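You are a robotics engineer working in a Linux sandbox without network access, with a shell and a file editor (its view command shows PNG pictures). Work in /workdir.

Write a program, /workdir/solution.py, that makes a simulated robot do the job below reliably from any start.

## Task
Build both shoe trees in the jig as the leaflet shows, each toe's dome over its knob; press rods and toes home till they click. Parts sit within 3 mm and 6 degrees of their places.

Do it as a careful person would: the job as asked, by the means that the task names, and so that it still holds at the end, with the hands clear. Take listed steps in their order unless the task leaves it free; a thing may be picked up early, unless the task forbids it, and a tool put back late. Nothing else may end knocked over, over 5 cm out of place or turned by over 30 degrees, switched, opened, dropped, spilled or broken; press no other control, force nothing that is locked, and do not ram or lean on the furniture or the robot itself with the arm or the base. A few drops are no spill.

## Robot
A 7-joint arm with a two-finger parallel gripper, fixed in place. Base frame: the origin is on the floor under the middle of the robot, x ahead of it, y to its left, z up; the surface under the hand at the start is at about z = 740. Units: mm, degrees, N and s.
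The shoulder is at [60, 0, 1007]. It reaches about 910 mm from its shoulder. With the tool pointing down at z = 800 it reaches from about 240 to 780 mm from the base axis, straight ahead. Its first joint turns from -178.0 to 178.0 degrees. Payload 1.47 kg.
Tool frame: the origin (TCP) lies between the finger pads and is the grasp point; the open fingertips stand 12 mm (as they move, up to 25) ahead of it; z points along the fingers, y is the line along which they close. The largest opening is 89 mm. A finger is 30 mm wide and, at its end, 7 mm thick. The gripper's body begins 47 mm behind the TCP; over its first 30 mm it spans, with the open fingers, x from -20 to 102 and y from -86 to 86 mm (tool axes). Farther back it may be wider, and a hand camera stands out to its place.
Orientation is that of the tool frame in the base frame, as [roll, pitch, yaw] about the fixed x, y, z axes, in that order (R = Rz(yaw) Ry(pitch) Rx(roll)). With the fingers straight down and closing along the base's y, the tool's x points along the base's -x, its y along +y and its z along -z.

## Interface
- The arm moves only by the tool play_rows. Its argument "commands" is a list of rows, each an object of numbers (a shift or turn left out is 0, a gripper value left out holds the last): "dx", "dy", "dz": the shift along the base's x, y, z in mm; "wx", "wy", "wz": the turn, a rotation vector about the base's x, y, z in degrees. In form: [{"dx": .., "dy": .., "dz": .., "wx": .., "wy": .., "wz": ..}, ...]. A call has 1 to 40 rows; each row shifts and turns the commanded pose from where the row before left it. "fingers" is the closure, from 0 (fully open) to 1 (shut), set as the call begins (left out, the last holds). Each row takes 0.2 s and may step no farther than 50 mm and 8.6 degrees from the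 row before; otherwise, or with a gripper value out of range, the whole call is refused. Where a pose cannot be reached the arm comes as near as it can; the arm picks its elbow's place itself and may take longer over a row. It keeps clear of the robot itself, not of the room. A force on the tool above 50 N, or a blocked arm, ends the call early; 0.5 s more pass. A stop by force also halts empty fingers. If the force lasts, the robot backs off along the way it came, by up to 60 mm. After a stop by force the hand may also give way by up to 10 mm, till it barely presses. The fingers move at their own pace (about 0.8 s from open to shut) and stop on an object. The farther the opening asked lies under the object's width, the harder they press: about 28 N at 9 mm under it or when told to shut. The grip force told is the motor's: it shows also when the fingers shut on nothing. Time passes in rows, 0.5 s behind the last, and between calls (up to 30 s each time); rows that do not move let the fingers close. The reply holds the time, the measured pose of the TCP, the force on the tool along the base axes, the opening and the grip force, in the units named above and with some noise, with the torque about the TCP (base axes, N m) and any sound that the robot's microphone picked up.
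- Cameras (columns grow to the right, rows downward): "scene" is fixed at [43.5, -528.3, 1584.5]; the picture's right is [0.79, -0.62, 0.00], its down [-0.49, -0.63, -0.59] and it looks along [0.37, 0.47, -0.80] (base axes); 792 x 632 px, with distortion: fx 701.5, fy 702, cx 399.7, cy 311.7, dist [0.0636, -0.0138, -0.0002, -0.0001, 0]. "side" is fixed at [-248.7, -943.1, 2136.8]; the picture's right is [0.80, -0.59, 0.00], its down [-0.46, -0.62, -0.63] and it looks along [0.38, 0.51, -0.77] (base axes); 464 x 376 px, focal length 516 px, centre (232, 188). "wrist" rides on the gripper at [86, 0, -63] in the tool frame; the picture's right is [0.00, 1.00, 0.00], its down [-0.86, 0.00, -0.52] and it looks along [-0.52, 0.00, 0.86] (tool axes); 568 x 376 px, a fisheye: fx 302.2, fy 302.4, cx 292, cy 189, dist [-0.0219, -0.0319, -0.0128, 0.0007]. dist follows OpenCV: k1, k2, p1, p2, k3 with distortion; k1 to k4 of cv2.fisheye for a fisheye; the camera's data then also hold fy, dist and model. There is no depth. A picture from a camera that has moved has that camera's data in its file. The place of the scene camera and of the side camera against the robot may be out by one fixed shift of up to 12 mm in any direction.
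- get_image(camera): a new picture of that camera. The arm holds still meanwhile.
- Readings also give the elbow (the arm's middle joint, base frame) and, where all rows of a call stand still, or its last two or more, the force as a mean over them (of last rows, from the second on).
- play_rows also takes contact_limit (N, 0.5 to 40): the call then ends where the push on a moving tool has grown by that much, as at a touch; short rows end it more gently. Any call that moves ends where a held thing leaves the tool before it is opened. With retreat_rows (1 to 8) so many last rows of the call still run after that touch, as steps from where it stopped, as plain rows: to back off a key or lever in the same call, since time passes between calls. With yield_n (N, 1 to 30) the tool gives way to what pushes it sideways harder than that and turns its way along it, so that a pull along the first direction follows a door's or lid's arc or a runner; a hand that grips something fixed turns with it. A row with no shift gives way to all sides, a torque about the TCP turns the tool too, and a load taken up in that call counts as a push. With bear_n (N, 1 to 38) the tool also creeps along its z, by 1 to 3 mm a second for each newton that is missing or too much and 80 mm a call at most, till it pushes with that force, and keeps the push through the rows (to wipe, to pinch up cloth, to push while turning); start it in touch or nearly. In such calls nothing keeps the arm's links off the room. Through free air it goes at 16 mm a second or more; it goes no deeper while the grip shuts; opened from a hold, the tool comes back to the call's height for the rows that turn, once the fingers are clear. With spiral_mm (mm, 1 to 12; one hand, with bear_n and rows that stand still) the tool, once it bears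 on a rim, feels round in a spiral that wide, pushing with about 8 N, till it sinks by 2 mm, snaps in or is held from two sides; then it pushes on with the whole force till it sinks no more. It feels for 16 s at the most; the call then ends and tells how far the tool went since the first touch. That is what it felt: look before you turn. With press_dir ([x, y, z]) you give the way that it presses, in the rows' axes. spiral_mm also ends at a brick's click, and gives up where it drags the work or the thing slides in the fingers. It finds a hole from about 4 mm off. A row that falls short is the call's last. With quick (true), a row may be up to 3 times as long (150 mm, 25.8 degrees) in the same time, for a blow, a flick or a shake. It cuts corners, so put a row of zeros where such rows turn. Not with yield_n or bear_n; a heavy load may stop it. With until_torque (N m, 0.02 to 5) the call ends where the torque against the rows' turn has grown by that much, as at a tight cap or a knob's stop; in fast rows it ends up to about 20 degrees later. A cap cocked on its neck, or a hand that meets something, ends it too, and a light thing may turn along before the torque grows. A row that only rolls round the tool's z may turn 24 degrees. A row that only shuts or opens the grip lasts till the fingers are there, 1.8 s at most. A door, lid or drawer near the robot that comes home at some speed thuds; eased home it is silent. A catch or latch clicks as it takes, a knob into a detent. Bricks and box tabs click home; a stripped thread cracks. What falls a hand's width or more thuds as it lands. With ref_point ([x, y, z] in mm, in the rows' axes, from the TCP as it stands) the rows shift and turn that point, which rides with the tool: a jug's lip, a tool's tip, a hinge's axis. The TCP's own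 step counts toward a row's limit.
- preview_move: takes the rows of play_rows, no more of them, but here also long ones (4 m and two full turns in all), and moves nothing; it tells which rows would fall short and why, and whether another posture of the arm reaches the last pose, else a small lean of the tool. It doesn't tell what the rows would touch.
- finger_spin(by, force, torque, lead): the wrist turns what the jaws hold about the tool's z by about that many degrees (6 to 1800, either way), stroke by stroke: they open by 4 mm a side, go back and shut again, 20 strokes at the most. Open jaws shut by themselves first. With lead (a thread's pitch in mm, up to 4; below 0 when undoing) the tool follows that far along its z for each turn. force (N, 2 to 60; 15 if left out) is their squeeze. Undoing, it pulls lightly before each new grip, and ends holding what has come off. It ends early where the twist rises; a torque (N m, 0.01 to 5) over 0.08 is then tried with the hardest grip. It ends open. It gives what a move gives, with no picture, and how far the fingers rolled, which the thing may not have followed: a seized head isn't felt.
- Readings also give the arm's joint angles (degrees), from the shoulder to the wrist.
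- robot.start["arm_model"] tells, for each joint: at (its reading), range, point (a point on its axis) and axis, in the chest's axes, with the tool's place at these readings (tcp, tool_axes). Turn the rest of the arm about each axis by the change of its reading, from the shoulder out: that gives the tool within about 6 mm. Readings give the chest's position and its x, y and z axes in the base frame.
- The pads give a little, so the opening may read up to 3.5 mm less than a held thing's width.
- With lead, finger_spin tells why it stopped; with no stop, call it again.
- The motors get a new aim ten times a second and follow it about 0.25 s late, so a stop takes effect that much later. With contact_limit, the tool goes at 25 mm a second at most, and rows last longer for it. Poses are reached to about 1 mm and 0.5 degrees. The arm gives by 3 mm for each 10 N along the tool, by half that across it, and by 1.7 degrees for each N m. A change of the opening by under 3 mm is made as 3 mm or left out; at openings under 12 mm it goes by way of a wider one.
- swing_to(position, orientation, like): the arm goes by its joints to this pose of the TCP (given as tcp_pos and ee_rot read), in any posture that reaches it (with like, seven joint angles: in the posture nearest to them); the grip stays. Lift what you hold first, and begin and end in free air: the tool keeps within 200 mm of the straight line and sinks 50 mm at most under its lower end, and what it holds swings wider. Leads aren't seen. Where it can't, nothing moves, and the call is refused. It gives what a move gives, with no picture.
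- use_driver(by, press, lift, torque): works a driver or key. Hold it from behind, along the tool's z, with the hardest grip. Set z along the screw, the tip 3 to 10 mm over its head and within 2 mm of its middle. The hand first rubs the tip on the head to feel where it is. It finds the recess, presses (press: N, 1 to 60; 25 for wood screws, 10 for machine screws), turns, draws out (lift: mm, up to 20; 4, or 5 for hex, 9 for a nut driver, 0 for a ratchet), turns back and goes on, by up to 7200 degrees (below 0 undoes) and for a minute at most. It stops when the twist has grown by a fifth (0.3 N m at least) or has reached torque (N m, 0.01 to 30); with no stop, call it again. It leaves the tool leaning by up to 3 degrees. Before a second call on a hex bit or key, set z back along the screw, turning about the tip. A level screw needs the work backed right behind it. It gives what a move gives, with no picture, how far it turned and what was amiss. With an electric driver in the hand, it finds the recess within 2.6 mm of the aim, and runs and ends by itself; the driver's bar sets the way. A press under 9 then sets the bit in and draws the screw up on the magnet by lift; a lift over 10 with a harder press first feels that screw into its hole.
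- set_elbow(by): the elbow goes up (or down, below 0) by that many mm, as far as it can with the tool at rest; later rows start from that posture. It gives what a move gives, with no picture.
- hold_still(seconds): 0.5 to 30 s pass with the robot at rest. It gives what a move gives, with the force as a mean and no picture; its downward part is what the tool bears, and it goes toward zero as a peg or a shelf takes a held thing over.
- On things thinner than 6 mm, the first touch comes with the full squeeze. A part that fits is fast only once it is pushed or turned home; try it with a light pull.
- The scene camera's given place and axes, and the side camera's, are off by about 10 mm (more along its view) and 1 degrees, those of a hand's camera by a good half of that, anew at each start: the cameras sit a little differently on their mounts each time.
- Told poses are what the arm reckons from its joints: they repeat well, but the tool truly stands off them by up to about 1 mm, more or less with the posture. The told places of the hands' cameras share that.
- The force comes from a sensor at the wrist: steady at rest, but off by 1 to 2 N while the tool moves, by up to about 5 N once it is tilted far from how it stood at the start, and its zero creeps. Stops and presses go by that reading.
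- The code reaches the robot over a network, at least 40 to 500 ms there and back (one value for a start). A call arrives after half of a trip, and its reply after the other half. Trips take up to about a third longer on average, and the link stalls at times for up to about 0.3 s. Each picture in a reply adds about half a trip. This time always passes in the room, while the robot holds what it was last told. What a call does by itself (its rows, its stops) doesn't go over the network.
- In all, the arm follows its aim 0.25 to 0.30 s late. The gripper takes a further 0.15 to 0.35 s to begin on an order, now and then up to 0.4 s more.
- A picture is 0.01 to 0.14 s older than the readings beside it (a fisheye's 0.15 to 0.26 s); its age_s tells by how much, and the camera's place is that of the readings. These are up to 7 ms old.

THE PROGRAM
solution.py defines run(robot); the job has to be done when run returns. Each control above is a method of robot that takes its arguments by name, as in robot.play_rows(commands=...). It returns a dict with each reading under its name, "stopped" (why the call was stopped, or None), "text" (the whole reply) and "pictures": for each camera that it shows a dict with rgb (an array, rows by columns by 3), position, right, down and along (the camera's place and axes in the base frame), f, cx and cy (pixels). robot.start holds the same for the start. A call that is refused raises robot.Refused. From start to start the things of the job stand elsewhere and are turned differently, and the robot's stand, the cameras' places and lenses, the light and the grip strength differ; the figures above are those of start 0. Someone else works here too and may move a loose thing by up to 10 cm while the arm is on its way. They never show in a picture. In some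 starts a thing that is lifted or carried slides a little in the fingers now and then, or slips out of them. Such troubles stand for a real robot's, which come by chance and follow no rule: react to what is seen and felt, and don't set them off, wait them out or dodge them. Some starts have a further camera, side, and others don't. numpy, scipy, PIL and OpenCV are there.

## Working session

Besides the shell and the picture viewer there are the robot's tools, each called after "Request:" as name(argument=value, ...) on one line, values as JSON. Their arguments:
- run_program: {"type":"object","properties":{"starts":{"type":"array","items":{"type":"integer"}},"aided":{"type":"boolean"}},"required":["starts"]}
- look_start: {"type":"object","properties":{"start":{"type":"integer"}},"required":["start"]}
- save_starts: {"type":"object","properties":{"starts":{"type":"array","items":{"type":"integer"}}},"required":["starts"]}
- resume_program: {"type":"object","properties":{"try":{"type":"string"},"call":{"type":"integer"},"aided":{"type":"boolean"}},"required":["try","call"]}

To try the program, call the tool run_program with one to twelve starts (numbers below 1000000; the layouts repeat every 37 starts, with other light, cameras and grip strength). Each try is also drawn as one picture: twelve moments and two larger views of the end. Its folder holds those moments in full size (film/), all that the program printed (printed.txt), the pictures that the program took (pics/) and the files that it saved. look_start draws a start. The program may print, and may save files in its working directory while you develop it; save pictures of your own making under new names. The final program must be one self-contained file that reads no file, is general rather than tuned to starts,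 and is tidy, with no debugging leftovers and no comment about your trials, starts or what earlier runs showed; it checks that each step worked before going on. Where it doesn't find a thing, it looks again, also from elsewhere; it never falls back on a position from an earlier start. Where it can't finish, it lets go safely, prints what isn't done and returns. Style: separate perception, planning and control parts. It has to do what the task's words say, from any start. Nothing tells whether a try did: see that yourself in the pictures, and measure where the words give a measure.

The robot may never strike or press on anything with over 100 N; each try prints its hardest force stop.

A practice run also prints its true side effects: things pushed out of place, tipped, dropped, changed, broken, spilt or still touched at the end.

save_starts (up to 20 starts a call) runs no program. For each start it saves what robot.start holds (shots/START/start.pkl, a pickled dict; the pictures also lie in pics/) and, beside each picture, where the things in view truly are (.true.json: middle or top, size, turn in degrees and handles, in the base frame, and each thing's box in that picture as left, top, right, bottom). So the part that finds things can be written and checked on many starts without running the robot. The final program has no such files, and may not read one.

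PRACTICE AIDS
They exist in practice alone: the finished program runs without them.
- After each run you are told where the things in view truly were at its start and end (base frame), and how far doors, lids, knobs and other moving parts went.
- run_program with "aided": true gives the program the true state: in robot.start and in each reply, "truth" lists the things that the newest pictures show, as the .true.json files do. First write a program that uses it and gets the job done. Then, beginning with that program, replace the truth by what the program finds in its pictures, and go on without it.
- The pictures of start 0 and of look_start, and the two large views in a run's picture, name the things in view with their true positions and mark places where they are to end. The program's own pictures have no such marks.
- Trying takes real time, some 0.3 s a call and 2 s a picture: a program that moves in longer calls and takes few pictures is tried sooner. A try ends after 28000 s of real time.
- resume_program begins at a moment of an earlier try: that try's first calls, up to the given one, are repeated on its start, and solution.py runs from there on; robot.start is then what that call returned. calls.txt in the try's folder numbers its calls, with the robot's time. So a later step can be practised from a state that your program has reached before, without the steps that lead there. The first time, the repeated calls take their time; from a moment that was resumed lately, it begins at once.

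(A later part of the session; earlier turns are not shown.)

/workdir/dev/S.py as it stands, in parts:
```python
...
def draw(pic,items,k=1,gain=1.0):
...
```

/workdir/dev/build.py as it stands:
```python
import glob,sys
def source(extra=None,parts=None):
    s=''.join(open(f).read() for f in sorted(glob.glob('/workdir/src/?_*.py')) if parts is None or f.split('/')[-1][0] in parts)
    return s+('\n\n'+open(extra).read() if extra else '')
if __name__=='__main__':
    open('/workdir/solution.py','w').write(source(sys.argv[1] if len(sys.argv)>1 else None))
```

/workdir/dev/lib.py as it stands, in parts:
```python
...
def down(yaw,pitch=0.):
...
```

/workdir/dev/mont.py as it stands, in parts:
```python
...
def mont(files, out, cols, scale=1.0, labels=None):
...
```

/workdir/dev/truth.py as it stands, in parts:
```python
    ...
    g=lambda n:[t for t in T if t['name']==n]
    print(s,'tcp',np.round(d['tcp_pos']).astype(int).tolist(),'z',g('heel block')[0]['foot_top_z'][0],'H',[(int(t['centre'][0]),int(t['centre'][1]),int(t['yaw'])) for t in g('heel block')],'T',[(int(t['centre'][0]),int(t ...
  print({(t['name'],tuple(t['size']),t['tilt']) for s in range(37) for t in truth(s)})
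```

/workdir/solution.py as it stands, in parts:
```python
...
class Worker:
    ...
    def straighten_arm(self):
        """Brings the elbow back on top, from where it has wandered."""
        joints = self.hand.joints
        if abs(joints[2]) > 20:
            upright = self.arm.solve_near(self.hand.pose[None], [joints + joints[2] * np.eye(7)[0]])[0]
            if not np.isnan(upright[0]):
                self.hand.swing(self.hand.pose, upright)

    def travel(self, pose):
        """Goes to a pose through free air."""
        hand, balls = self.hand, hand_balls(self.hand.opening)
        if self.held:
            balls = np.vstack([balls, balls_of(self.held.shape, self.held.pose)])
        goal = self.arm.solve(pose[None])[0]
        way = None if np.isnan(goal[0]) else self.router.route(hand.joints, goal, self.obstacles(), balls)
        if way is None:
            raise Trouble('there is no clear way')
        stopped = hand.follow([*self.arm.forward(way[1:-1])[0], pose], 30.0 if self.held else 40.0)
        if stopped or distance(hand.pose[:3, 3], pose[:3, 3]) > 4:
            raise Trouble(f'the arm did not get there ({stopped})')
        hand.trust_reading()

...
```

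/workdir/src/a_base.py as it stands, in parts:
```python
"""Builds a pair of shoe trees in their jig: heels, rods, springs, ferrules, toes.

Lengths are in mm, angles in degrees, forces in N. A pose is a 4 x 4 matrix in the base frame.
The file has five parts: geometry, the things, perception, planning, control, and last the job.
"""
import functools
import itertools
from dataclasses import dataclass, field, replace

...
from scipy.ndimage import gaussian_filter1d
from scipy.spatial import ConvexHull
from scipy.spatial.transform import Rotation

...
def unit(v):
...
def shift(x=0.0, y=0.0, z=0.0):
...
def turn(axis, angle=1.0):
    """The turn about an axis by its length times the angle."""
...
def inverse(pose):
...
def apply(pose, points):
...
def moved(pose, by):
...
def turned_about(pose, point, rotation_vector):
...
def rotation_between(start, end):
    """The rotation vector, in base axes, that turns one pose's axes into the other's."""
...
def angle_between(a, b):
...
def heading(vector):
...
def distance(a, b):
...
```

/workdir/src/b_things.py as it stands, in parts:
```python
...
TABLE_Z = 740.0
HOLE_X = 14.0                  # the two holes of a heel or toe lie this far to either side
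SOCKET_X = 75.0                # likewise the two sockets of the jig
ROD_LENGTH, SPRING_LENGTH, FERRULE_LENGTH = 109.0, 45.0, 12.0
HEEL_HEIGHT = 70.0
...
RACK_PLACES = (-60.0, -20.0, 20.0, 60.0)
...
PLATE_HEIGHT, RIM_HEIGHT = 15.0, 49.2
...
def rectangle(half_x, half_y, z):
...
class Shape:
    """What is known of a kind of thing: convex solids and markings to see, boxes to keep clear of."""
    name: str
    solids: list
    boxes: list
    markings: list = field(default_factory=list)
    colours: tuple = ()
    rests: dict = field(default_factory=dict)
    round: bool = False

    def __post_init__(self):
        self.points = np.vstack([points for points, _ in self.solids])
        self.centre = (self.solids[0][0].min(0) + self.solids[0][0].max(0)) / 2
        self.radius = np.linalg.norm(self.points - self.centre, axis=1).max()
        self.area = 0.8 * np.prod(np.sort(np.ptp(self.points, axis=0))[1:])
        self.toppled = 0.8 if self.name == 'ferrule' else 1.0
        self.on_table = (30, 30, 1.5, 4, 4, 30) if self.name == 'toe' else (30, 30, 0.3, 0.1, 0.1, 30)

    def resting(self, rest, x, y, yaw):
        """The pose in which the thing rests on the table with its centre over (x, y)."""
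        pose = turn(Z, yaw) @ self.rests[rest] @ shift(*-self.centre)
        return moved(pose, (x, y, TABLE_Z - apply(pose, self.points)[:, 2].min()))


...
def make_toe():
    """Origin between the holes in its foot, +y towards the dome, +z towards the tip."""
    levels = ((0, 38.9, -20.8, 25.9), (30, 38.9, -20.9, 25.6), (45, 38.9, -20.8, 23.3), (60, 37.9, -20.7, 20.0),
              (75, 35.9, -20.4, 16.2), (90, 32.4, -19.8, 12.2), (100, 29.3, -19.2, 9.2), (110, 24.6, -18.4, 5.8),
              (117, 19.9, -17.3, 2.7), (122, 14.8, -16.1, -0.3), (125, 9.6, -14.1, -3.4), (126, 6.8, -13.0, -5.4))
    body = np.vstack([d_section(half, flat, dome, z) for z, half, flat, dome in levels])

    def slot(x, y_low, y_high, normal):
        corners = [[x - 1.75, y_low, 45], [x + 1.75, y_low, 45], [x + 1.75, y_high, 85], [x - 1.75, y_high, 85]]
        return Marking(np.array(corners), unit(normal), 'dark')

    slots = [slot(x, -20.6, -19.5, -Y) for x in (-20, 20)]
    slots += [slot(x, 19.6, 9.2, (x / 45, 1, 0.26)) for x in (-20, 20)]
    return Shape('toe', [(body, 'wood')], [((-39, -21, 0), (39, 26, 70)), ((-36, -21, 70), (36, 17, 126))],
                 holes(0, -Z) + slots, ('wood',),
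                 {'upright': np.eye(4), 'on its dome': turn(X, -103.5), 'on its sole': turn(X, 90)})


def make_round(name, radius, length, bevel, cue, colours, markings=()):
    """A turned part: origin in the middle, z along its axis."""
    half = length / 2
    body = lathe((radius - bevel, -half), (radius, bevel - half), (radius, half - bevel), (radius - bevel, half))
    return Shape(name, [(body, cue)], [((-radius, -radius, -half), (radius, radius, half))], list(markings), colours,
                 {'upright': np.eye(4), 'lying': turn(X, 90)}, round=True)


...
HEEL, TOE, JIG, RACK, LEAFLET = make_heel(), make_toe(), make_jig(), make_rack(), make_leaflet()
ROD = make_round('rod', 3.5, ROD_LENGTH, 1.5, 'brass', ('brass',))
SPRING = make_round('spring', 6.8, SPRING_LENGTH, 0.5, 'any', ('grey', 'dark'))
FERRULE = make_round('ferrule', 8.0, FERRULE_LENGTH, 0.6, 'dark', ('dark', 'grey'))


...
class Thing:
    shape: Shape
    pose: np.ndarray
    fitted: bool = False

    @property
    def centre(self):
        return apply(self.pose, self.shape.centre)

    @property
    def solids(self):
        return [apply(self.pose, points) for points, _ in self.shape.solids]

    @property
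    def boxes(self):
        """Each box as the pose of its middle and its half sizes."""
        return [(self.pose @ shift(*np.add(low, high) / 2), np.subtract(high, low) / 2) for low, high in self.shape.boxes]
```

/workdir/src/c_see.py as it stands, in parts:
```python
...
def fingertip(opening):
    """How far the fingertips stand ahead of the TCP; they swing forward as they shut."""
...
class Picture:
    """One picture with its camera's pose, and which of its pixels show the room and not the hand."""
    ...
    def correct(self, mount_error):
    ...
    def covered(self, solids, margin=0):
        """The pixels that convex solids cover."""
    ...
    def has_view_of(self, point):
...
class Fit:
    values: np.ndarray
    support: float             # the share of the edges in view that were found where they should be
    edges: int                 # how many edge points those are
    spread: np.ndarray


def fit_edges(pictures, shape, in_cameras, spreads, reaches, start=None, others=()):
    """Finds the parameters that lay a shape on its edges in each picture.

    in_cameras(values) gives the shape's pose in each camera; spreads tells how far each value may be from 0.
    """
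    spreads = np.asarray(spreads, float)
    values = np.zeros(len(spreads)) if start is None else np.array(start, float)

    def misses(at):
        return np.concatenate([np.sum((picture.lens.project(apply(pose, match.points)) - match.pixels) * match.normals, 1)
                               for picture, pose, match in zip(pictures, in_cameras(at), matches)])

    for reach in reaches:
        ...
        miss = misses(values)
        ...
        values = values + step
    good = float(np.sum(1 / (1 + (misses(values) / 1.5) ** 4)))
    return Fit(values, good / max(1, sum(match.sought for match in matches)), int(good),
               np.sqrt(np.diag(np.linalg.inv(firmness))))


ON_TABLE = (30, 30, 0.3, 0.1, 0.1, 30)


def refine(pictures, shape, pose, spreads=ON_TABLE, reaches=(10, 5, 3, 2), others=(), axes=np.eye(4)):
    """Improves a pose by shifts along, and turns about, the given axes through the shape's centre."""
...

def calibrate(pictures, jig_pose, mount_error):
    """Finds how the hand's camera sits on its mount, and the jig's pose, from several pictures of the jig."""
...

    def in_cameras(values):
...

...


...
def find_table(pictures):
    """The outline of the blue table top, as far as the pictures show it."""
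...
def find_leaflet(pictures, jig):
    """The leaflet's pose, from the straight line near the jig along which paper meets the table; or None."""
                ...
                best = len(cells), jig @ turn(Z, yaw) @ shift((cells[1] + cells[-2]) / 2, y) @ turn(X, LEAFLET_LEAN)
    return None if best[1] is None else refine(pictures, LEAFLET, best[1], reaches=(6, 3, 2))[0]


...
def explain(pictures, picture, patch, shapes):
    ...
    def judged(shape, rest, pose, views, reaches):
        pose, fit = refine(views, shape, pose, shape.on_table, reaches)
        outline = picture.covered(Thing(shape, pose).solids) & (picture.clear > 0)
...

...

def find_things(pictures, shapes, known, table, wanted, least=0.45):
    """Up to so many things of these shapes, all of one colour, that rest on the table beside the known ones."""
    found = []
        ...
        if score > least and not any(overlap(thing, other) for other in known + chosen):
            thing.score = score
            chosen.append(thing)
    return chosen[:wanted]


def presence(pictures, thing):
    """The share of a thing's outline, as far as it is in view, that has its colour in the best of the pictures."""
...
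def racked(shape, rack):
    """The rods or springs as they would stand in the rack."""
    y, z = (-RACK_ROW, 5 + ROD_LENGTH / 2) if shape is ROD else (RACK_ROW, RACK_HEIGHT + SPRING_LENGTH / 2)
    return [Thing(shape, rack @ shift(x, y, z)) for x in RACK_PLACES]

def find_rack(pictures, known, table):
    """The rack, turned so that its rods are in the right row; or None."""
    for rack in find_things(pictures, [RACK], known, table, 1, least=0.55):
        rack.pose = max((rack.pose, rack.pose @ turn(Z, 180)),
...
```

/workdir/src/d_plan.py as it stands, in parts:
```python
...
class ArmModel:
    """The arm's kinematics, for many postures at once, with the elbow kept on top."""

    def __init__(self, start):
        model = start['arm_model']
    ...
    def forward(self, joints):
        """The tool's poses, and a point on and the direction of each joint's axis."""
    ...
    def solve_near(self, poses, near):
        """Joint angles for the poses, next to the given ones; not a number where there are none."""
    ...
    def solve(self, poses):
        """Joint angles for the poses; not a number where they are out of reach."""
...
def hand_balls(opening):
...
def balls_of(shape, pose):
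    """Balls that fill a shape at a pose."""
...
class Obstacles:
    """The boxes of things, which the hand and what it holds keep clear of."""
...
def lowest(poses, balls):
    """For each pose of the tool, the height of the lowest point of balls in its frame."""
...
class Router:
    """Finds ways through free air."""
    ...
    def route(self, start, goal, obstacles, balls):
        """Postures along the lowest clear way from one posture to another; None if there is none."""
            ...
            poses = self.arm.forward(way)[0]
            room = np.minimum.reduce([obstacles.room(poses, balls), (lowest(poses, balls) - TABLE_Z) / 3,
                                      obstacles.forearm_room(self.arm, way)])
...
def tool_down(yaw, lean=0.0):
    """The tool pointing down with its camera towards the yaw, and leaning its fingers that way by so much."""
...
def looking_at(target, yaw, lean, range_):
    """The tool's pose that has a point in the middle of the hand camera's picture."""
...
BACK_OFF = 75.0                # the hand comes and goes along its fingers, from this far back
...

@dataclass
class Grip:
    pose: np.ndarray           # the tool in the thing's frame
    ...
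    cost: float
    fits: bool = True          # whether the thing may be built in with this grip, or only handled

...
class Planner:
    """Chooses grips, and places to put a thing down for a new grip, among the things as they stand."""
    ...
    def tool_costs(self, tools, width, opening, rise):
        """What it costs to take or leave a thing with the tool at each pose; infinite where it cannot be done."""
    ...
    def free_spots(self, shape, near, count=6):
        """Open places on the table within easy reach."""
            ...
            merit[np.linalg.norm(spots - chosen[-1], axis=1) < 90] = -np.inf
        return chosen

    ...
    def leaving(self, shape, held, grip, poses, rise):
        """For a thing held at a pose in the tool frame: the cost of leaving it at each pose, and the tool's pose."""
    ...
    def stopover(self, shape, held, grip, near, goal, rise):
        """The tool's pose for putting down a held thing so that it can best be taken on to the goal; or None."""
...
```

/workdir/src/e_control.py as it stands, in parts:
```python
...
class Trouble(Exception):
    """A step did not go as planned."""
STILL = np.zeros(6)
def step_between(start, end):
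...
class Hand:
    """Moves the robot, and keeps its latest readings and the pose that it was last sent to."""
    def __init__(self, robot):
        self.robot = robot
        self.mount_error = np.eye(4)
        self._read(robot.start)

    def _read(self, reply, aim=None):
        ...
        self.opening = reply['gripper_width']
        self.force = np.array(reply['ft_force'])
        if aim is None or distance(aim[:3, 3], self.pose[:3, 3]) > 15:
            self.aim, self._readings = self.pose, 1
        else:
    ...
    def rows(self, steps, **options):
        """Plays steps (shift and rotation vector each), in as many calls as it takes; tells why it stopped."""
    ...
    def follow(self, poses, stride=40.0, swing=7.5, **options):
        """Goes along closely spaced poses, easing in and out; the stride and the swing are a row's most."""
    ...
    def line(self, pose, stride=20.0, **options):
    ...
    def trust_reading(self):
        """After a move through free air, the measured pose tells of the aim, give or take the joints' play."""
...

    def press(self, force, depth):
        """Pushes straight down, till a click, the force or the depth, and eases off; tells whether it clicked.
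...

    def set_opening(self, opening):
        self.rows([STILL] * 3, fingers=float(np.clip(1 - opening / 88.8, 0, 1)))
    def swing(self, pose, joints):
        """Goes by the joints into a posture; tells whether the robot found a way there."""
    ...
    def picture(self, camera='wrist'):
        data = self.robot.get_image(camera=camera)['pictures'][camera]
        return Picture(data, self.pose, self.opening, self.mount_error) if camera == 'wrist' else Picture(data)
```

View /workdir/out/m1.png

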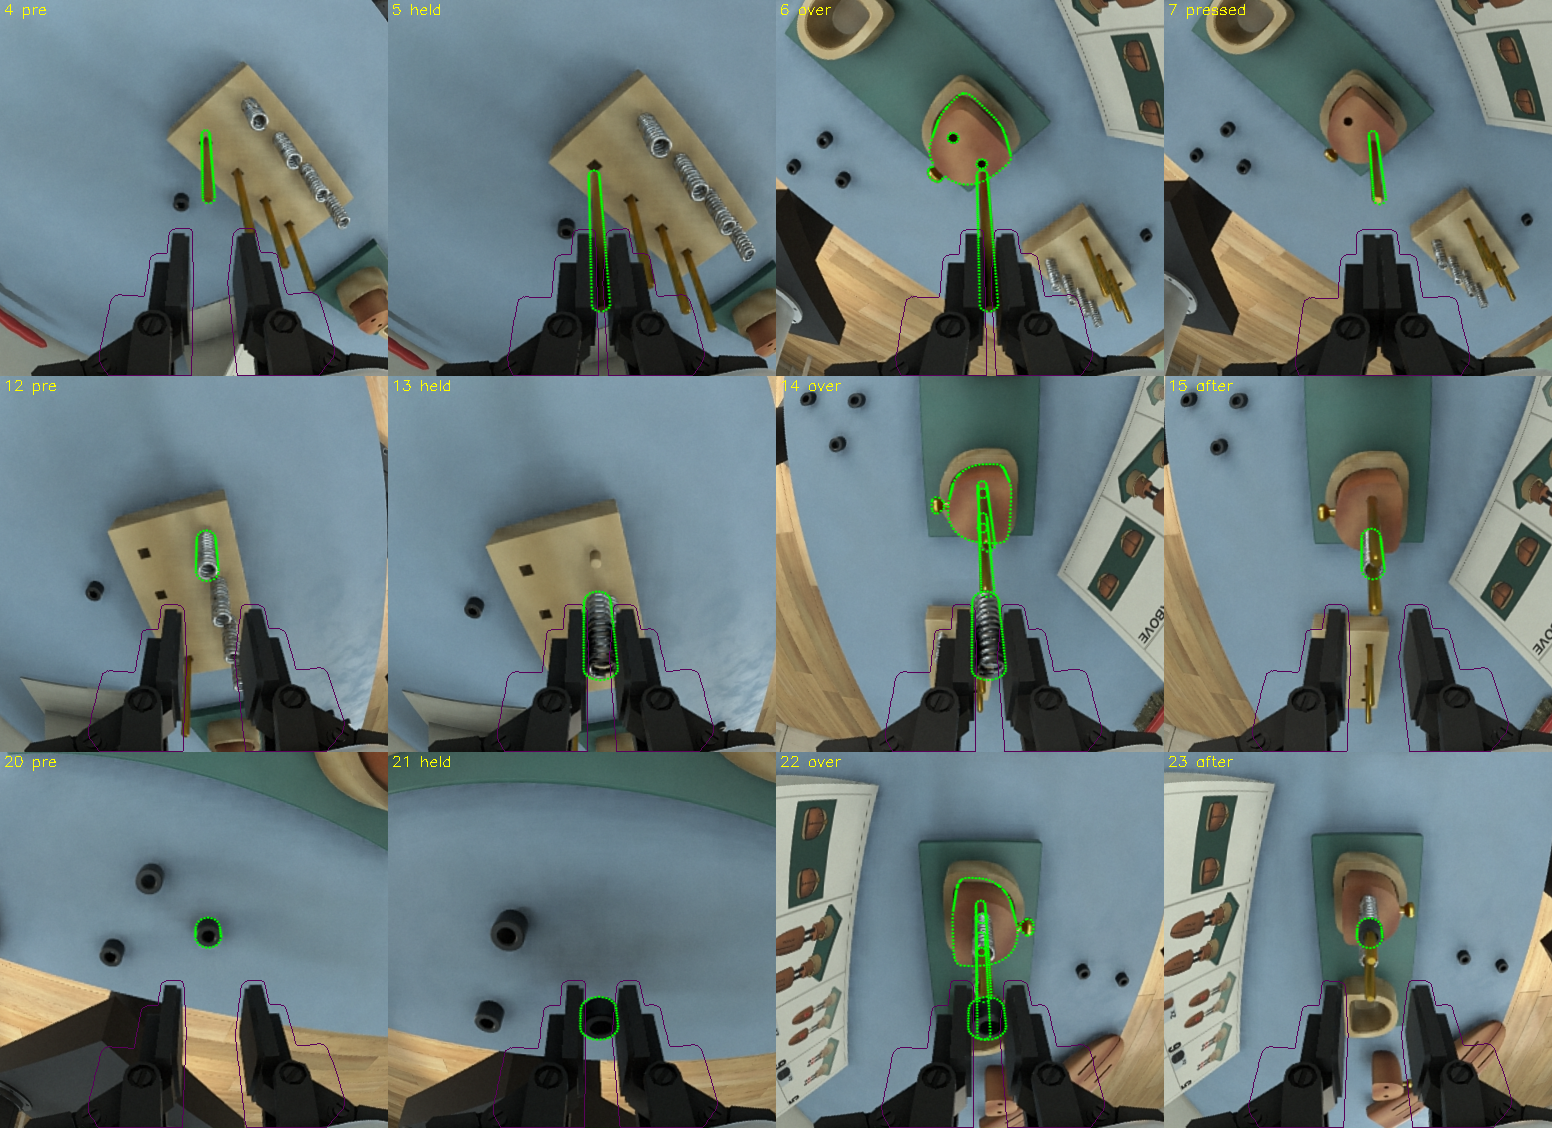

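```bash
cd /workdir && python3 - <<'EOF'
import re
p='src/a_base.py'; s=open(p).read()
s=s.replace("The file has five parts: geometry, the things, perception, planning, control, and last the job.","The parts of this file: geometry, the things' shapes, perception, planning, control, and last the job.")
s=s.replace("from dataclasses import dataclass, field, replace","from dataclasses import dataclass, field").replace("from scipy.spatial import ConvexHull\n","")
open(p,'w').write(s)

p='src/b_things.py'; s=open(p).read()
s=s.replace('''    round: bool = False

    def __post_init__''','''    round: bool = False
    rocking: float = 0.1       # by so many degrees it may be tilted from a way to rest
    toppled: float = 1.0       # the odds that it rests otherwise than upright

    def __post_init__''')
s=s.replace('''        self.toppled = 0.8 if self.name == 'ferrule' else 1.0
        self.on_table = (30, 30, 1.5, 4, 4, 30) if self.name == 'toe' else (30, 30, 0.3, 0.1, 0.1, 30)
''','''
    def freedom(self, pose):
        """How far a thing that rests about so may be shifted along, and turned about, the base's axes."""
        upright = abs(pose[2, 2]) > 0.95
        tilt = 0.1 if upright else self.rocking
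        return 30, 30, 0.3 + 0.3 * tilt, tilt, tilt, 0.01 if upright and self.round else 30
''')
s=s.replace("""'on its dome': turn(X, -103.5), 'on its sole': turn(X, 90)})""","""'on its dome': turn(X, -103.5), 'on its sole': turn(X, 90)}, rocking=4.0)""")
s=s.replace("def make_round(name, radius, length, bevel, cue, colours, markings=()):","def make_round(name, radius, length, bevel, cue, colours, toppled=1.0):")
s=s.replace("""list(markings), colours,
                 {'upright': np.eye(4), 'lying': turn(X, 90)}, round=True)""","""[], colours,
                 {'upright': np.eye(4), 'lying': turn(X, 90)}, round=True, toppled=toppled)""")
s=s.replace("""0.6, 'dark', ('dark', 'grey'))
""","""0.6, 'dark', ('dark', 'grey'), toppled=0.8)
PEDESTAL = Shape('pedestal', [(rectangle(1, 1, 0), 'any')], [((-150, -90, -600), (85, 90, 60))])
""")
s=s.replace("""    fitted: bool = False

""","""    where: str = 'loose'       # or 'racked', 'built in', 'fixed'

""")
open(p,'w').write(s)

p='src/c_see.py'; s=open(p).read()
s=s.replace('''ON_TABLE = (30, 30, 0.3, 0.1, 0.1, 30)


def refine(pictures, shape, pose, spreads=ON_TABLE, reaches=(10, 5, 3, 2), others=(), axes=np.eye(4)):''','''def refine(pictures, shape, pose, spreads, reaches, others=(), axes=np.eye(4)):''')
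s=s.replace("refine(pictures, LEAFLET, best[1], reaches=(6, 3, 2))[0]","refine(pictures, LEAFLET, best[1], (30, 30, 0.3, 0.1, 0.1, 30), (6, 3, 2))[0]")
s=s.replace("refine(views, shape, pose, shape.on_table, reaches)","refine(views, shape, pose, shape.freedom(pose), reaches)")
s=s.replace("            thing.score = score\n","")
s=s.replace("return [Thing(shape, rack @ shift(x, y, z)) for x in RACK_PLACES]","return [Thing(shape, rack @ shift(x, y, z), 'racked') for x in RACK_PLACES]")
open(p,'w').write(s)

p='src/d_plan.py'; s=open(p).read()
s=s.replace("(lowest(poses, balls) - TABLE_Z) / 3,","(lowest(poses, balls) - TABLE_Z) / 4,")
s+='''
    def pressing(self, point, tool):
        """The pose, turned little from the tool's, in which the shut fingertips rest on a point; or None."""
        tools = np.array([moved(tool_down(yaw, lean), point) @ shift(z=-fingertip(0))
                          for yaw in range(0, 360, 15) for lean in (0, 8)])
        costs = self.tool_costs(tools, 0, 0, 20) + [np.linalg.norm(rotation_between(tool, other)) / 90 for other in tools]
        costs[1::2] += 2
        return tools[costs.argmin()] if np.isfinite(costs.min()) else None
'''
open(p,'w').write(s)

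p='src/e_control.py'; s=open(p).read()
s=s.replace("""        self.mount_error = np.eye(4)
        self._read""","""        self.mount_error = np.eye(4)
        self.clicks = 0
        self._read""")
s=s.replace("""        self.force = np.array(reply['ft_force'])
""","""        self.force = np.array(reply['ft_force'])
        self.clicks += 'snap' in str(reply.get('heard'))
""")
old=s[s.index("    def press(self"):s.index("    def set_opening")]
new='''    def feel(self, pose, stride, limit=4.0):
        """Goes straight to a pose, or as far as a touch; tells whether it was stopped."""
        return bool(self.line(pose, stride, contact_limit=limit))

    def press(self, force, depth):
        """Pushes straight down, till a click, the force or the depth, and eases off.

        The arm bends aside under load, so each step also takes the tool back to the line that it began on.
        """
        start, aim, clicks = self.pose, self.aim, self.clicks
        for _ in range(40):
            if self.clicks > clicks or self.force[2] > force or start[2, 3] - self.pose[2, 3] > depth:
                break
            step = 0.8 * step_between(self.pose, start)
            step[2] = -np.clip((force + 1 - self.force[2]) / 3, 0.5, 1.8)
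            if self.rows([step]):
                break
        self.line(moved(aim, (self.pose[2, 3] - start[2, 3]) * Z), 3)

'''
s=s.replace(old,new)
open(p,'w').write(s)
EOF
cat > src/f_job.py <<'EOF'


# ======================================================================================
# The job
# ======================================================================================

@dataclass
class Part:
    """How a kind of part is built in."""
    shape: Shape
    count: int
    lift: float                # so far up it is clear of where it stood
    entry: float               # so far over its place it meets what it goes into
    slack: tuple               # how far it may shift along, and turn about, the tool's axes in the fingers
    top: tuple = None          # where it is pressed home, if it clicks


PARTS = {part.shape: part for part in (
    Part(HEEL, 2, 30, 34.5, (4, 1.5, 5, 2, 6, 3)),
    Part(ROD, 4, 35, 25.5, (0.3, 1, 0.3, 0.5, 0.3, 0.01), (0, 0, ROD_LENGTH / 2)),
    Part(SPRING, 4, 50, 83.5, (0.3, 1, 0.3, 0.5, 0.3, 0.01)),
    Part(FERRULE, 4, 25, 38.5, (0.3, 1, 0.3, 0.5, 0.3, 0.01)),
    Part(TOE, 2, 30, 26.5, (4, 1.5, 5, 2, 6, 3), (0, -9, 126)))}
HOVER = 12.0                   # a part is looked at from this far over its entry


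@dataclass
class Load:
    """What the hand holds."""
    shape: Shape
    grip: Grip
    pose: np.ndarray           # in the tool frame


class Scout:
    """Takes the hand through free air, looks with its camera, and keeps track of what stands where."""

    def __init__(self, robot):
        self.hand = Hand(robot)
        self.arm = ArmModel(robot.start)
        self.router = Router(self.arm)
        self.things = [Thing(PEDESTAL, shift(*self.arm.shoulder), 'fixed')]
        self.table = self.jig = self.load = None

    def known(self, shape, *wheres):
        return [thing for thing in self.things if thing.shape is shape and (not wheres or thing.where in wheres)]

    def others(self, without=None):
        return [thing for thing in self.things if thing is not without]

    def missing(self, shape):
        count = PARTS[shape].count if shape in PARTS else 1
        return count - len(self.known(shape)) - (self.load is not None and self.load.shape is shape)

    def planner(self, without=None):
        return Planner(self.arm, Obstacles(self.others(without)), self.table)

    def straighten_arm(self):
        """Brings the elbow back on top, from where it has wandered."""
        joints = self.hand.joints
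        if abs(joints[2]) > 20:
            upright = self.arm.solve_near(self.hand.pose[None], [joints + joints[2] * np.eye(7)[0]])[0]
            if not np.isnan(upright[0]):
                self.hand.swing(self.hand.pose, upright)

    def travel(self, pose):
        """Goes to a pose through free air."""
        hand, balls = self.hand, hand_balls(self.hand.opening)
        if self.load:
            balls = np.vstack([balls, balls_of(self.load.shape, self.load.pose)])
        else:
            self.straighten_arm()
        goal = self.arm.solve(pose[None])[0]
        way = None if np.isnan(goal[0]) else self.router.route(hand.joints, goal, Obstacles(self.things), balls)
        if way is None:
            raise Trouble('there is no clear way')
        stopped = hand.follow([*self.arm.forward(way[1:-1])[0], pose], 30.0 if self.load else 40.0)
        if stopped or distance(hand.pose[:3, 3], pose[:3, 3]) > 4:
            raise Trouble(f'the arm did not get there ({stopped})')
        hand.trust_reading()

    def views(self, poses, count=None):
        """Pictures from so many of the poses as can be reached."""
        pictures = []
        for pose in poses:
            if len(pictures) != count:
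                with contextlib.suppress(Trouble):
                    self.travel(pose)
                    pictures.append(self.hand.picture())
        return pictures

    def views_of(self, point, range_, count):
        """Pictures of a point from several sides."""
        away = heading(point - self.arm.shoulder)
        angles = itertools.product((0, 60, -60, 120, -120), (15, 35, 50))
        poses = {}
        for yaw, lean in angles:
            pose = looking_at(point, away + yaw, lean, range_)
            if yaw not in poses and not np.isnan(self.arm.solve(pose[None])[0, 0]):
                poses[yaw] = pose
        return self.views(poses.values(), count)

    def sweep(self, yaw, ahead):
        """Pictures of the whole table, along a line so far ahead of the jig."""
        away = heading(-self.jig.pose[:, 1])
        return self.views([looking_at(apply(self.jig.pose, (x, -ahead, 0)), away + yaw, 30, 440) for x in range(-400, 401, 200)])

    def start_posture(self, pose):
        """Goes from the posture that the arm came in to one with the elbow on top."""
        joints = self.hand.joints
        upright = np.array([[joints[0], 3, joints[2], 85, 0, 90, joints[6]],
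                            [joints[0] + joints[2], 3, 0, 85, 0, 90, joints[6] / 2]])
        if not self.hand.swing(pose, self.arm.solve(pose[None])[0]):
            for posture, tool in zip(upright, self.arm.forward(upright)[0]):
                self.hand.swing(tool, posture)

    def sight_jig(self):
        """Roughly finds the jig, with the fixed cameras or else by looking all round; ends over it."""
        def best_of(pictures):
            found = [find for find in map(find_jig, pictures) if find and find[1].support > 0.4]
            return max(found, key=lambda find: find[1].edges)[0] if found else None

        hand, shoulder = self.hand, self.arm.shoulder
        hand.line(moved(hand.pose, (1130 - hand.pose[2, 3]) * Z), 40)
        fixed = [camera for camera in hand.robot.start['pictures'] if camera != 'wrist']
        jig = best_of([Picture(hand.robot.start['pictures'][camera]) for camera in fixed])
        away = heading(hand.pose[:3, 3] - shoulder if jig is None else -jig[:, 1])
        spots = [(*apply(shift(*shoulder) @ turn(Z, away + yaw), (500, 0, 0))[:2], TABLE_Z) for yaw in (0, 45, -45, 90, -90)]
        self.start_posture(looking_at(spots[0] if jig is None else jig[:3, 3], away, 30, 440))
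        for spot in spots:
            if jig is None:
                jig = best_of(self.views_of(np.array(spot), 440, 1) + [hand.picture(camera) for camera in fixed])
        if jig is None:
            raise Trouble('the jig was not found')
        self.jig = Thing(JIG, jig, 'fixed')

    def calibrate(self, pictures):
        self.hand.mount_error, self.jig.pose, fit = calibrate(pictures, self.jig.pose, self.hand.mount_error)
        if fit.support < 0.5:
            raise Trouble('the jig was not made out')
        for picture in pictures:
            picture.correct(self.hand.mount_error)

    def survey(self):
        """Finds everything on the table, and how the hand's camera sits."""
        self.sight_jig()
        self.things.append(self.jig)
        wide = self.sweep(0, 0)
        self.calibrate(wide)
        self.table = find_table(wide)
        self.take_stock(wide)
        self.find_missing()
        away = heading(-self.jig.pose[:, 1])
        close = self.views([looking_at(apply(self.jig.pose, 25 * Z), away + yaw, lean, 240)
                            for yaw, lean in ((-125, 0), (-65, 10), (0, 30), (0, 0), (65, 10), (125, 0))])
        self.calibrate(wide + close)
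        for thing in self.things:
            if thing.where == 'loose':
                self.confirm(thing, wide + close)

    def confirm(self, thing, pictures, spreads=None, reaches=(8, 4, 2)):
        """Improves a thing's pose by the pictures that show it; tells whether it is there, or None if none does."""
        views = [picture for picture in pictures if picture.has_view_of(thing.centre)]
        if not views:
            return None
        pose, fit = refine(views, thing.shape, thing.pose, spreads or thing.shape.freedom(thing.pose), reaches, self.others(thing))
        if fit.sought < 12:
            return None
        if fit.support < 0.55:
            return False
        for other in self.things:
            if thing.shape is RACK and other.where == 'racked':
                other.pose = pose @ inverse(thing.pose) @ other.pose
        thing.pose = pose
        return True

    def forget(self, thing):
        self.things = [other for other in self.others(thing) if thing.shape is not RACK or other.where != 'racked']

    def take_stock(self, pictures):
        """Forgets the loose things that the pictures show to be gone, and adds the missing ones that they show."""
        for thing in self.things:
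            if thing.where == 'loose' and self.confirm(thing, pictures) is False:
                self.forget(thing)
        leaflet = find_leaflet(pictures, self.jig.pose) if self.missing(LEAFLET) else None
        if leaflet is not None:
            self.things.append(Thing(LEAFLET, leaflet, 'fixed'))
        rack = find_rack(pictures, self.things[1:], self.table) if self.missing(RACK) else None
        if rack:
            self.things.append(rack)
            for shape in (ROD, SPRING):
                likely = sorted(racked(shape, rack.pose), key=lambda thing: -presence(pictures, thing))
                self.things += likely[:self.missing(shape)]
        for shapes in ([HEEL, TOE], [FERRULE]) + ([ROD], [SPRING]) * (not self.missing(RACK)):
            if any(map(self.missing, shapes)):
                for thing in find_things(pictures, shapes, self.things[1:], self.table):
                    if self.missing(thing.shape):
                        self.things.append(thing)

    def find_missing(self, near=None):
        """Looks again, first near a point and then all over the table, till nothing is missing."""
        looks = [functools.partial(self.sweep, yaw, ahead) for yaw, ahead in ((0, 60), (45, -60), (-45, 0))]
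        if near is not None:
            looks.insert(0, functools.partial(self.views_of, np.r_[near[:2], TABLE_Z], 300, 2))
        for look in looks:
            if any(map(self.missing, (LEAFLET, RACK, *PARTS))):
                self.take_stock(look())


class Handler(Scout):
    """Takes things up and puts them down."""

    def holds(self):
        return self.load is not None and self.hand.opening > self.load.grip.width / 2

    def load_pose(self):
        return self.hand.pose @ self.load.pose

    def inspect(self):
        """Sees how the load sits in the fingers; gives the picture, with the load blanked out."""
        if not self.holds():
            raise Trouble('it slipped out of the fingers')
        picture, load = self.hand.picture(), self.load
        reaches = (4, 2) if load.shape.round else (14, 8, 4, 2)
        pose, fit = refine([picture], load.shape, self.load_pose(), PARTS[load.shape].slack, reaches, axes=self.hand.pose)
        if fit.support > 0.5:
            load.pose = inverse(self.hand.pose) @ pose
        picture.clear[picture.covered(Thing(load.shape, self.load_pose()).solids, 4)] = 0
        return picture

    def approach(self, thing, transfer):
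        """Goes near a thing and looks at it; gives the tool's pose for the grip, or None if the plan is out of date."""
        before = thing.pose
        self.hand.set_opening(transfer.grip.opening)
        self.travel(transfer.tool @ shift(z=-BACK_OFF))
        pictures = [self.hand.picture()]
        for rack in self.known(RACK) * (thing.where == 'racked'):
            if self.confirm(rack, pictures) is False:
                self.forget(rack)
                raise Trouble('the rack is not where it was')
        if not self.confirm(thing, pictures, (1.5, 1.5, 0.3, 0.3, 0.3, 0.01) if thing.where == 'racked' else None):
            self.forget(thing)
            raise Trouble('it is not where it was')
        tool = thing.pose @ inverse(before) @ transfer.tool
        change = step_between(transfer.tool, tool)
        return tool if np.linalg.norm(change[:3]) < 5 and np.linalg.norm(change[3:]) < 9 else None

    def take(self, thing, tool, grip):
        """Closes in on a thing, grips it and lifts it clear."""
        hand = self.hand
        hand.line(tool @ shift(z=10 - BACK_OFF))
        hand.trust_reading()
        if hand.feel(tool @ shift(z=-5), 5, 6) or hand.feel(tool, 1.5):
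            if distance(hand.pose[:3, 3], tool[:3, 3]) > 3:
                hand.line(tool @ shift(z=-BACK_OFF))
                self.forget(thing)
                raise Trouble('the fingers met something')
            hand.line(moved(hand.aim, 0.5 * Z))
        in_hand = inverse(hand.pose) @ thing.pose
        hand.set_opening(0)
        self.forget(thing)
        if not -5 < hand.opening - grip.width < 3:
            hand.set_opening(grip.opening)
            hand.line(tool @ shift(z=-BACK_OFF))
            raise Trouble('the fingers did not close on it')
        self.load = Load(thing.shape, grip, in_hand)
        hand.line(moved(hand.aim, PARTS[thing.shape].lift * Z), 10)
        self.inspect()

    def release(self, where):
        """Lets the load go where it is and backs away."""
        thing = Thing(self.load.shape, self.load_pose(), where)
        self.hand.set_opening(self.load.grip.opening)
        self.load = None
        self.things.append(thing)
        self.hand.line(self.hand.aim @ shift(z=-BACK_OFF))
        return thing

    def put_down(self, tool):
        """Sets the load on the table, where it would be with the tool at this pose."""
        place = tool @ self.load.pose
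        self.travel(moved(tool, 30 * Z))
        self.inspect()
        tool = place @ inverse(self.load.pose)
        if not self.hand.feel(moved(tool, 6 * Z), 5, 5):
            self.hand.feel(moved(tool, -8 * Z), 1)
        if not self.holds():
            raise Trouble('it slipped out of the fingers')
        if self.hand.pose[2, 3] > tool[2, 3] + 10:
            raise Trouble('something is in the way on the table')
        thing = self.release('loose')
        thing.pose = settled(thing.shape, thing.pose)

    def fetch(self, shape, goal):
        """Ends with a part of this shape in the hand, gripped so that it can go to the goal."""
        lift, rise = PARTS[shape].lift, PARTS[shape].entry + HOVER
        for _ in range(8):
            plans = [(self.planner(thing).transfer(thing, lift, goal, rise), thing) for thing in self.known(shape, 'loose', 'racked')]
            plans = [plan for plan in plans if plan[0]]
            if not plans:
                raise Trouble('none was found that the hand can take')
            transfer, thing = min(plans, key=lambda plan: plan[0].cost)
            tool = self.approach(thing, transfer)
            if tool is None:
                continue
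            self.take(thing, tool, transfer.grip)
            if transfer.final:
                return
            tool = self.planner().stopover(shape, self.load.pose, transfer.grip, thing.centre, goal, rise)
            if tool is None:
                raise Trouble('there is no place to put it down for a new grip')
            self.put_down(tool)
        raise Trouble('no fit grip was reached')

    def put_away(self):
        """Lets go of the load, if any, on a free part of the table."""
        if self.holds():
            tool = self.planner().parking(self.load.shape, self.load.pose, self.load.grip, self.hand.pose[:3, 3])
            if tool is None:
                raise Trouble('there is no place to put it down')
            self.put_down(tool)


class Builder(Handler):
    """Builds parts in, one at a time."""

    def insert(self, base, place):
        """Lowers the load into its place, given in the frame of what it goes into, till it touches bottom."""
        hand, load = self.hand, self.load
        entry = PARTS[load.shape].entry
        costs, tools = self.planner().leaving(load.shape, load.pose, load.grip, [base.pose @ place], entry + HOVER)
        if np.isinf(costs[0]):
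            self.put_away()
            raise Trouble('it cannot be built in as it is gripped')
        place = inverse(base.pose) @ tools[0] @ load.pose

        def tool_at(height, aside=np.zeros(3)):
            return moved(base.pose @ place @ inverse(load.pose), height * Z + aside)

        def height():
            return (self.load_pose() - base.pose @ place)[2, 3]

        self.travel(tool_at(entry + HOVER))
        for aside in SEARCH:
            self.confirm(base, [self.inspect()], (2, 2, 0.2, 0.1, 0.1, 2), (5, 3, 2))
            aside = hand.pose[:3, :3] @ aside * (1, 1, 0)
            hand.line(tool_at(entry + 7, aside), 5)
            hand.trust_reading()
            if not hand.feel(tool_at(entry - 9, aside), 1.2):
                if not hand.feel(tool_at(7, aside), 4):
                    hand.feel(tool_at(-6, aside), 1.2)
            if not self.holds():
                raise Trouble('it slipped out of the fingers')
            if height() < entry - 7:
                return
            hand.line(tool_at(entry + HOVER), 5)
        raise Trouble('it did not go in')

    def stands(self, thing):
        """Whether a thing is seen at its pose; failing that from here, it is looked at from other sides."""
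        spreads = (1, 1, 2, 0.5, 0.5, 0.01 if thing.shape.round else 2)
        return bool(self.confirm(thing, [self.hand.picture()], spreads, (5, 3, 2))
                    or self.confirm(thing, self.views_of(thing.centre, 190, 2), spreads, (5, 3, 2)))

    def press_home(self, thing):
        """Presses on a part's top with the shut fingertips."""
        hand = self.hand
        tool = self.planner(thing).pressing(apply(thing.pose, PARTS[thing.shape].top), hand.pose)
        if tool is None:
            raise Trouble('its top is out of reach')
        hand.set_opening(0)
        self.travel(moved(tool, 25 * Z))
        if hand.feel(moved(tool, 8 * Z), 4) or hand.feel(moved(tool, -4 * Z), 1.2):
            hand.press(40, hand.pose[2, 3] - tool[2, 3] + 2)
        hand.line(moved(tool, 50 * Z), 10)

    def build_in(self, shape, base, place):
        """Gets a part into its place, whatever goes wrong on the way; gives the part as it then stands."""
        hand, part, thing, clicks = self.hand, PARTS[shape], None, self.hand.clicks
        for _ in range(7):
            try:
                if thing is None:
                    if not self.load:
                        self.fetch(shape, base.pose @ place)
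                    clicks = hand.clicks
                    self.insert(base, place)
                    if part.top:
                        hand.press(16, (self.load_pose() - base.pose @ place)[2, 3] + 5)
                    thing = self.release('built in')
                    thing.pose = base.pose @ place
                if not self.stands(thing):
                    self.forget(thing)
                    thing = None
                    raise Trouble('it is not seen in its place')
                if part.top and hand.clicks == clicks:
                    self.press_home(thing)
                    if hand.clicks == clicks:
                        raise Trouble('it did not click')
                return thing
            except Trouble as trouble:
                print(f'Another try at a {shape.name}: {trouble}.')
                self.recover()
        raise Trouble(f'a {shape.name} could not be built in')

    def recover(self):
        """Comes clear after a mishap, and finds what has gone astray."""
        hand = self.hand
        near = hand.pose[:3, 3]
        hand.rows([STILL] * 3)
        if not self.holds():
            self.load = None
        hand.feel(moved(hand.aim, 30 * Z), 5, 10)
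        if not self.load:
            self.find_missing(near)

    def withdraw(self):
        """Lets go of what is held, and takes the hand well clear of the work."""
        with contextlib.suppress(Trouble):
            self.put_away()
        if not self.holds():
            self.load = None
            self.hand.set_opening(88.8)
        with contextlib.suppress(Trouble):
            self.travel(looking_at(apply(self.jig.pose, 100 * Z), heading(-self.jig.pose[:, 1]), 40, 380))


SEARCH = [np.zeros(3)] * 2 + [radius * turn(Z, angle)[:3, 0] for radius, angles in (
    (2.0, (0, 180, 90, 270)), (4.0, (0, 180)), (3.0, (45, 135, 225, 315))) for angle in angles]


def run(robot):
    builder = Builder(robot)
    stages = {'heels': (HEEL, 0), 'rods': (ROD, 29.0), 'springs': (SPRING, SPRING_LENGTH / 2),
              'ferrules': (FERRULE, SPRING_LENGTH + FERRULE_LENGTH / 2), 'toes': (TOE, SPRING_LENGTH + FERRULE_LENGTH)}
    undone = list(stages)
    try:
        builder.survey()
        for name, (shape, height) in stages.items():
            if shape is HEEL:
                places = [(builder.jig, shift(x, 0, PLATE_HEIGHT + HEEL_HEIGHT)) for x in (-SOCKET_X, SOCKET_X)]
            else:
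                sides = (-HOLE_X, HOLE_X) if shape.round else (0,)
                places = [(heel, shift(x, 0, height)) for heel in builder.known(HEEL, 'built in') for x in sides]
            for base, place in places:
                builder.build_in(shape, base, place)
            undone.remove(name)
    except (Trouble, robot.Refused) as trouble:
        print(f'Stopped, as {trouble}. Not done: the {", ".join(undone)}.')
    else:
        print('Both shoe trees are built.')
    if builder.jig:
        builder.withdraw()
EOF
python3 - <<'EOF'
p='/workdir/src/a_base.py'; s=open(p).read()
s=s.replace("import functools\n","import contextlib\nimport functools\n"); open(p,'w').write(s)
p='/workdir/src/c_see.py'; s=open(p).read()
s=s.replace('''    spread: np.ndarray
''','''    sought: int                # and how many were in view
''')
s=s.replace('''    good = float(np.sum(1 / (1 + (misses(values) / 1.5) ** 4)))
    return Fit(values, good / max(1, sum(match.sought for match in matches)), int(good),
               np.sqrt(np.diag(np.linalg.inv(firmness))))''','''    good, sought = float(np.sum(1 / (1 + (misses(values) / 1.5) ** 4))), sum(match.sought for match in matches)
    return Fit(values, good / max(1, sought), int(good), sought)''')
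s=s.replace('''def find_things(pictures, shapes, known, table, wanted, least=0.45):
    """Up to so many things of these shapes, all of one colour, that rest on the table beside the known ones."""''','''def find_things(pictures, shapes, known, table, least=0.55):
    """The things of these shapes, all of one colour, that rest on the table beside the known ones; the surest first."""''')
s=s.replace("    return chosen[:wanted]","    return chosen")
s=s.replace("find_things(pictures, [RACK], known, table, 1, least=0.55)","find_things(pictures, [RACK], known, table)")
open(p,'w').write(s)
p='/workdir/src/d_plan.py'; s=open(p).read()
s=s.replace('''    def pressing(self''','''    def parking(self, shape, held, grip, near):
        """The tool's pose for putting down a held thing anyhow; or None."""
        rests = ['lying'] if shape is ROD else shape.rests
        poses = [shape.resting(rest, *spot[:2], yaw)
                 for spot in self.free_spots(shape, near) for rest in rests for yaw in range(0, 360, 30)]
        if not poses:
            return None
        costs, tools = self.leaving(shape, held, grip, [moved(pose, 4 * Z) for pose in poses], 30)
        return moved(tools[costs.argmin()], -4 * Z) if np.isfinite(costs.min()) else None

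    def pressing(self''')
s=s.replace('''@dataclass
class Transfer:''','''def settled(shape, pose):
    """The pose that a thing comes to rest in when it is let go on the table about so."""
    ups = [side * rest[2, :3] for rest in shape.rests.values() for side in (1, -1)[:1 + shape.round]]
    if shape.round and abs(pose[2, 2]) < 0.7:
        ups = [unit(pose[2, :3] * (1, 1, 0))]
    up = pose[:3, :3] @ max(ups, key=lambda up: pose[2, :3] @ up)
    pose = turned_about(pose, apply(pose, shape.centre), unit(np.cross(up, Z)) * angle_between(up, Z))
    return moved(pose, (TABLE_Z - apply(pose, shape.points)[:, 2].min()) * Z)


@dataclass
class Transfer:''')
open(p,'w').write(s)
EOF
cat > dev/log.py <<'EOF'
import pickle as _pk, sys as _sys, time as _tm
np.set_printoptions(suppress=True,precision=1,linewidth=220)
_LOG=[]; _W={}; _OUT=open('trace.txt','w',buffering=1)
def _p(*a): print(f"{_W['w'].hand.reply['t']:.0f}" if 'w' in _W and hasattr(_W['w'],'hand') else '',*a,file=_OUT)
_print=print
def print(*a,**k):
    _print(*a,**k)
    if 'file' not in k: _p('##',*a)
def _stack():
    f=_sys._getframe(2); n=[]
    while f:
        if f.f_code.co_name[0] not in '_<' and f.f_code.co_name!='run': n.append(f.f_code.co_name)
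        if f.f_code.co_name=='run': break
        f=f.f_back
    return n
def _wrap(c,n,after=None,before=None):
    o=getattr(c,n) if c else globals()[n]
    def _f(*a,**k):
        if before: before(*a,**k)
        try: r=o(*a,**k)
        except Trouble as e:
            if n in('travel',): _p('  !travel',e,a[1][:3,3],a[1][:3,2].round(2))
            raise
        if after: after(r,*a,**k)
        return r
    setattr(c,n,_f) if c else globals().__setitem__(n,_f)
_wrap(Scout,'__init__',before=lambda s,r:_W.update(w=s))
_gi=None
def _pic(r,h,camera='wrist'):
    w=_W['w']; d=_W['last']; tr=d.get('truth'); d=dict(d['pictures'][camera]); d['rgb']=cv2.imencode('.png',np.asarray(d['rgb']))[1]
    _LOG.append(dict(tag='<'.join(_stack()[:3]),t=h.reply['t'],data=d,tool=h.pose if camera=='wrist' else None,opening=h.opening,mount=h.mount_error,truth=tr,table=w.table,
        things=[(t.shape.name,t.pose,t.where) for t in w.things],load=w.load and (w.load.shape.name,w.load.pose)))
    if tr and w.load:
        c=apply(h.pose@w.load.pose,w.load.shape.centre); T=tr['things'] if isinstance(tr,dict) else tr
        T=[t for t in T if w.load.shape.name in t['name'].replace('spring ferrule','ferrule')]
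        if T:
            t=min(T,key=lambda t:distance(t['centre'],c)); _p('   truth-est(tool)',(np.array(t['centre'])-c)@h.pose[:3,:3],'tilt',t.get('tilt'),round(angle_between((h.pose@w.load.pose)[:3,2],Z),1))
def _picb(h,camera='wrist'):
    if not hasattr(h.robot,'_patched'):
        class R:
            _patched=1
            def __init__(s,r): s.r=r
            def __getattr__(s,n): return getattr(s.r,n)
            def get_image(s,**k): _W['last']=s.r.get_image(**k); return _W['last']
        h.robot=R(h.robot)
_wrap(Hand,'picture',_pic,_picb)
def _rows(r,h,steps,**k):
    st=_stack(); rp=h.reply
    if r or rp.get('heard') or 'press' in st[:1] or 'set_opening' in st[:1] and k.get('fingers')==1:
        _p('  ','<'.join([s for s in st if s not in('line','follow')][:2]),h.pose[:3,3],'F',h.force,'w',h.opening,(r or '').replace("the force on the tool changed by as much as was asked; the commanded pose now lies on the row's line, as far along as the tool got",'TOUCH')[:150],rp.get('heard',''))
_wrap(Hand,'rows',_rows)
_wrap(Hand,'swing',lambda r,h,*a:_p('   swing',r,h.joints.round()) if not r else None)
def _ref(r,pictures,shape,*a,**k):
    st=_stack()
    if st[0] in('confirm','inspect','measure_load'): _p(f'  #{len(_LOG)-1}','<'.join(st[:2]),shape.name,r[1].values,round(r[1].support,2),r[1].sought)
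_wrap(None,'refine',_ref)
_wrap(None,'explain',lambda r,*a:_p('   explain',r[0].shape.name,r[0].centre,r[0].pose[2,:3].round(1),round(r[1],2)))
_wrap(None,'calibrate',lambda r,*a:_p('cal',r[2].values[:6],round(r[2].support,2)))
_wrap(Scout,'travel')
_wrap(Handler,'approach',before=lambda w,th,tr:_p('approach',th.shape.name,th.centre,'cost',round(tr.cost,1),'final',tr.final,'w',tr.grip.width,'z',tr.tool[:3,2].round(1)))
_wrap(Handler,'put_down',before=lambda w,tool:_p('put_down',(tool@w.load.pose)[:3,3],(tool@w.load.pose)[2,:3].round(1),'z',tool[:3,2].round(1)))
def _ins(r,w,base,place): _p(' inserted',(inverse(base.pose@place)@w.load_pose())[:3,3],'w',w.hand.opening,'tilt',round(angle_between(w.load_pose()[:3,2],Z),1))
_wrap(Builder,'insert',_ins)
_run=run
def run(robot):
    t0=_tm.process_time()
    try: _run(robot)
    finally:
        _p('END cpu',round(_tm.process_time()-t0)); _pk.dump(_LOG,open('log.pkl','wb'))
EOF
cat > dev/show.py <<'EOF'
import sys; sys.path.insert(0,'/workdir/dev')
from S import *
SH={s.name:s for s in (HEEL,TOE,ROD,SPRING,FERRULE,JIG,RACK,LEAFLET,PEDESTAL)}
def raw(run):
    if not run.startswith('runs') and not run.startswith('/'): run=sorted(glob.glob(f'/workdir/runs/*_start{run}'))[-1]
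    return pickle.load(open(run+'/log.pkl','rb'))
def pic_of(e):
    d=dict(e['data']); d['rgb']=cv2.imdecode(d['rgb'],1)
    return Picture(d,e['tool'],e['opening'],e['mount']) if e['tool'] is not None else Picture(d)
def things_of(e): return [Thing(SH[n],p,w) for n,p,w in e['things']]
def drawn(e,over=True):
    p=pic_of(e); items=[(t.shape,t.pose) for t in things_of(e)[1:] if p.has_view_of(t.centre) and t.shape not in (JIG,LEAFLET)]
    if e['load']: items.append((SH[e['load'][0]],e['tool']@e['load'][1]))
    return draw(p,items if over else [])
if __name__=='__main__':
    L=raw(sys.argv[1]); idx=eval(sys.argv[2]) if len(sys.argv)>2 else range(len(L)); cols=int(sys.argv[3]) if len(sys.argv)>3 else 4
    crop=int(sys.argv[4]) if len(sys.argv)>4 else 90
    mont([drawn(L[i],len(sys.argv)<6)[:,crop:568-crop] for i in idx],'/workdir/out/m1.png',cols,labels=[f"{i} {L[i]['tag']}" for i in idx])
EOF
python3 dev/build.py dev/log.py && cd /tmp && python3 -c "
import sys; sys.path.insert(0,'/workdir'); import solution" && python3 -m pyflakes /workdir/solution.py 2>&1 | head
```

```text
python3.13: No module named pyflakes
```

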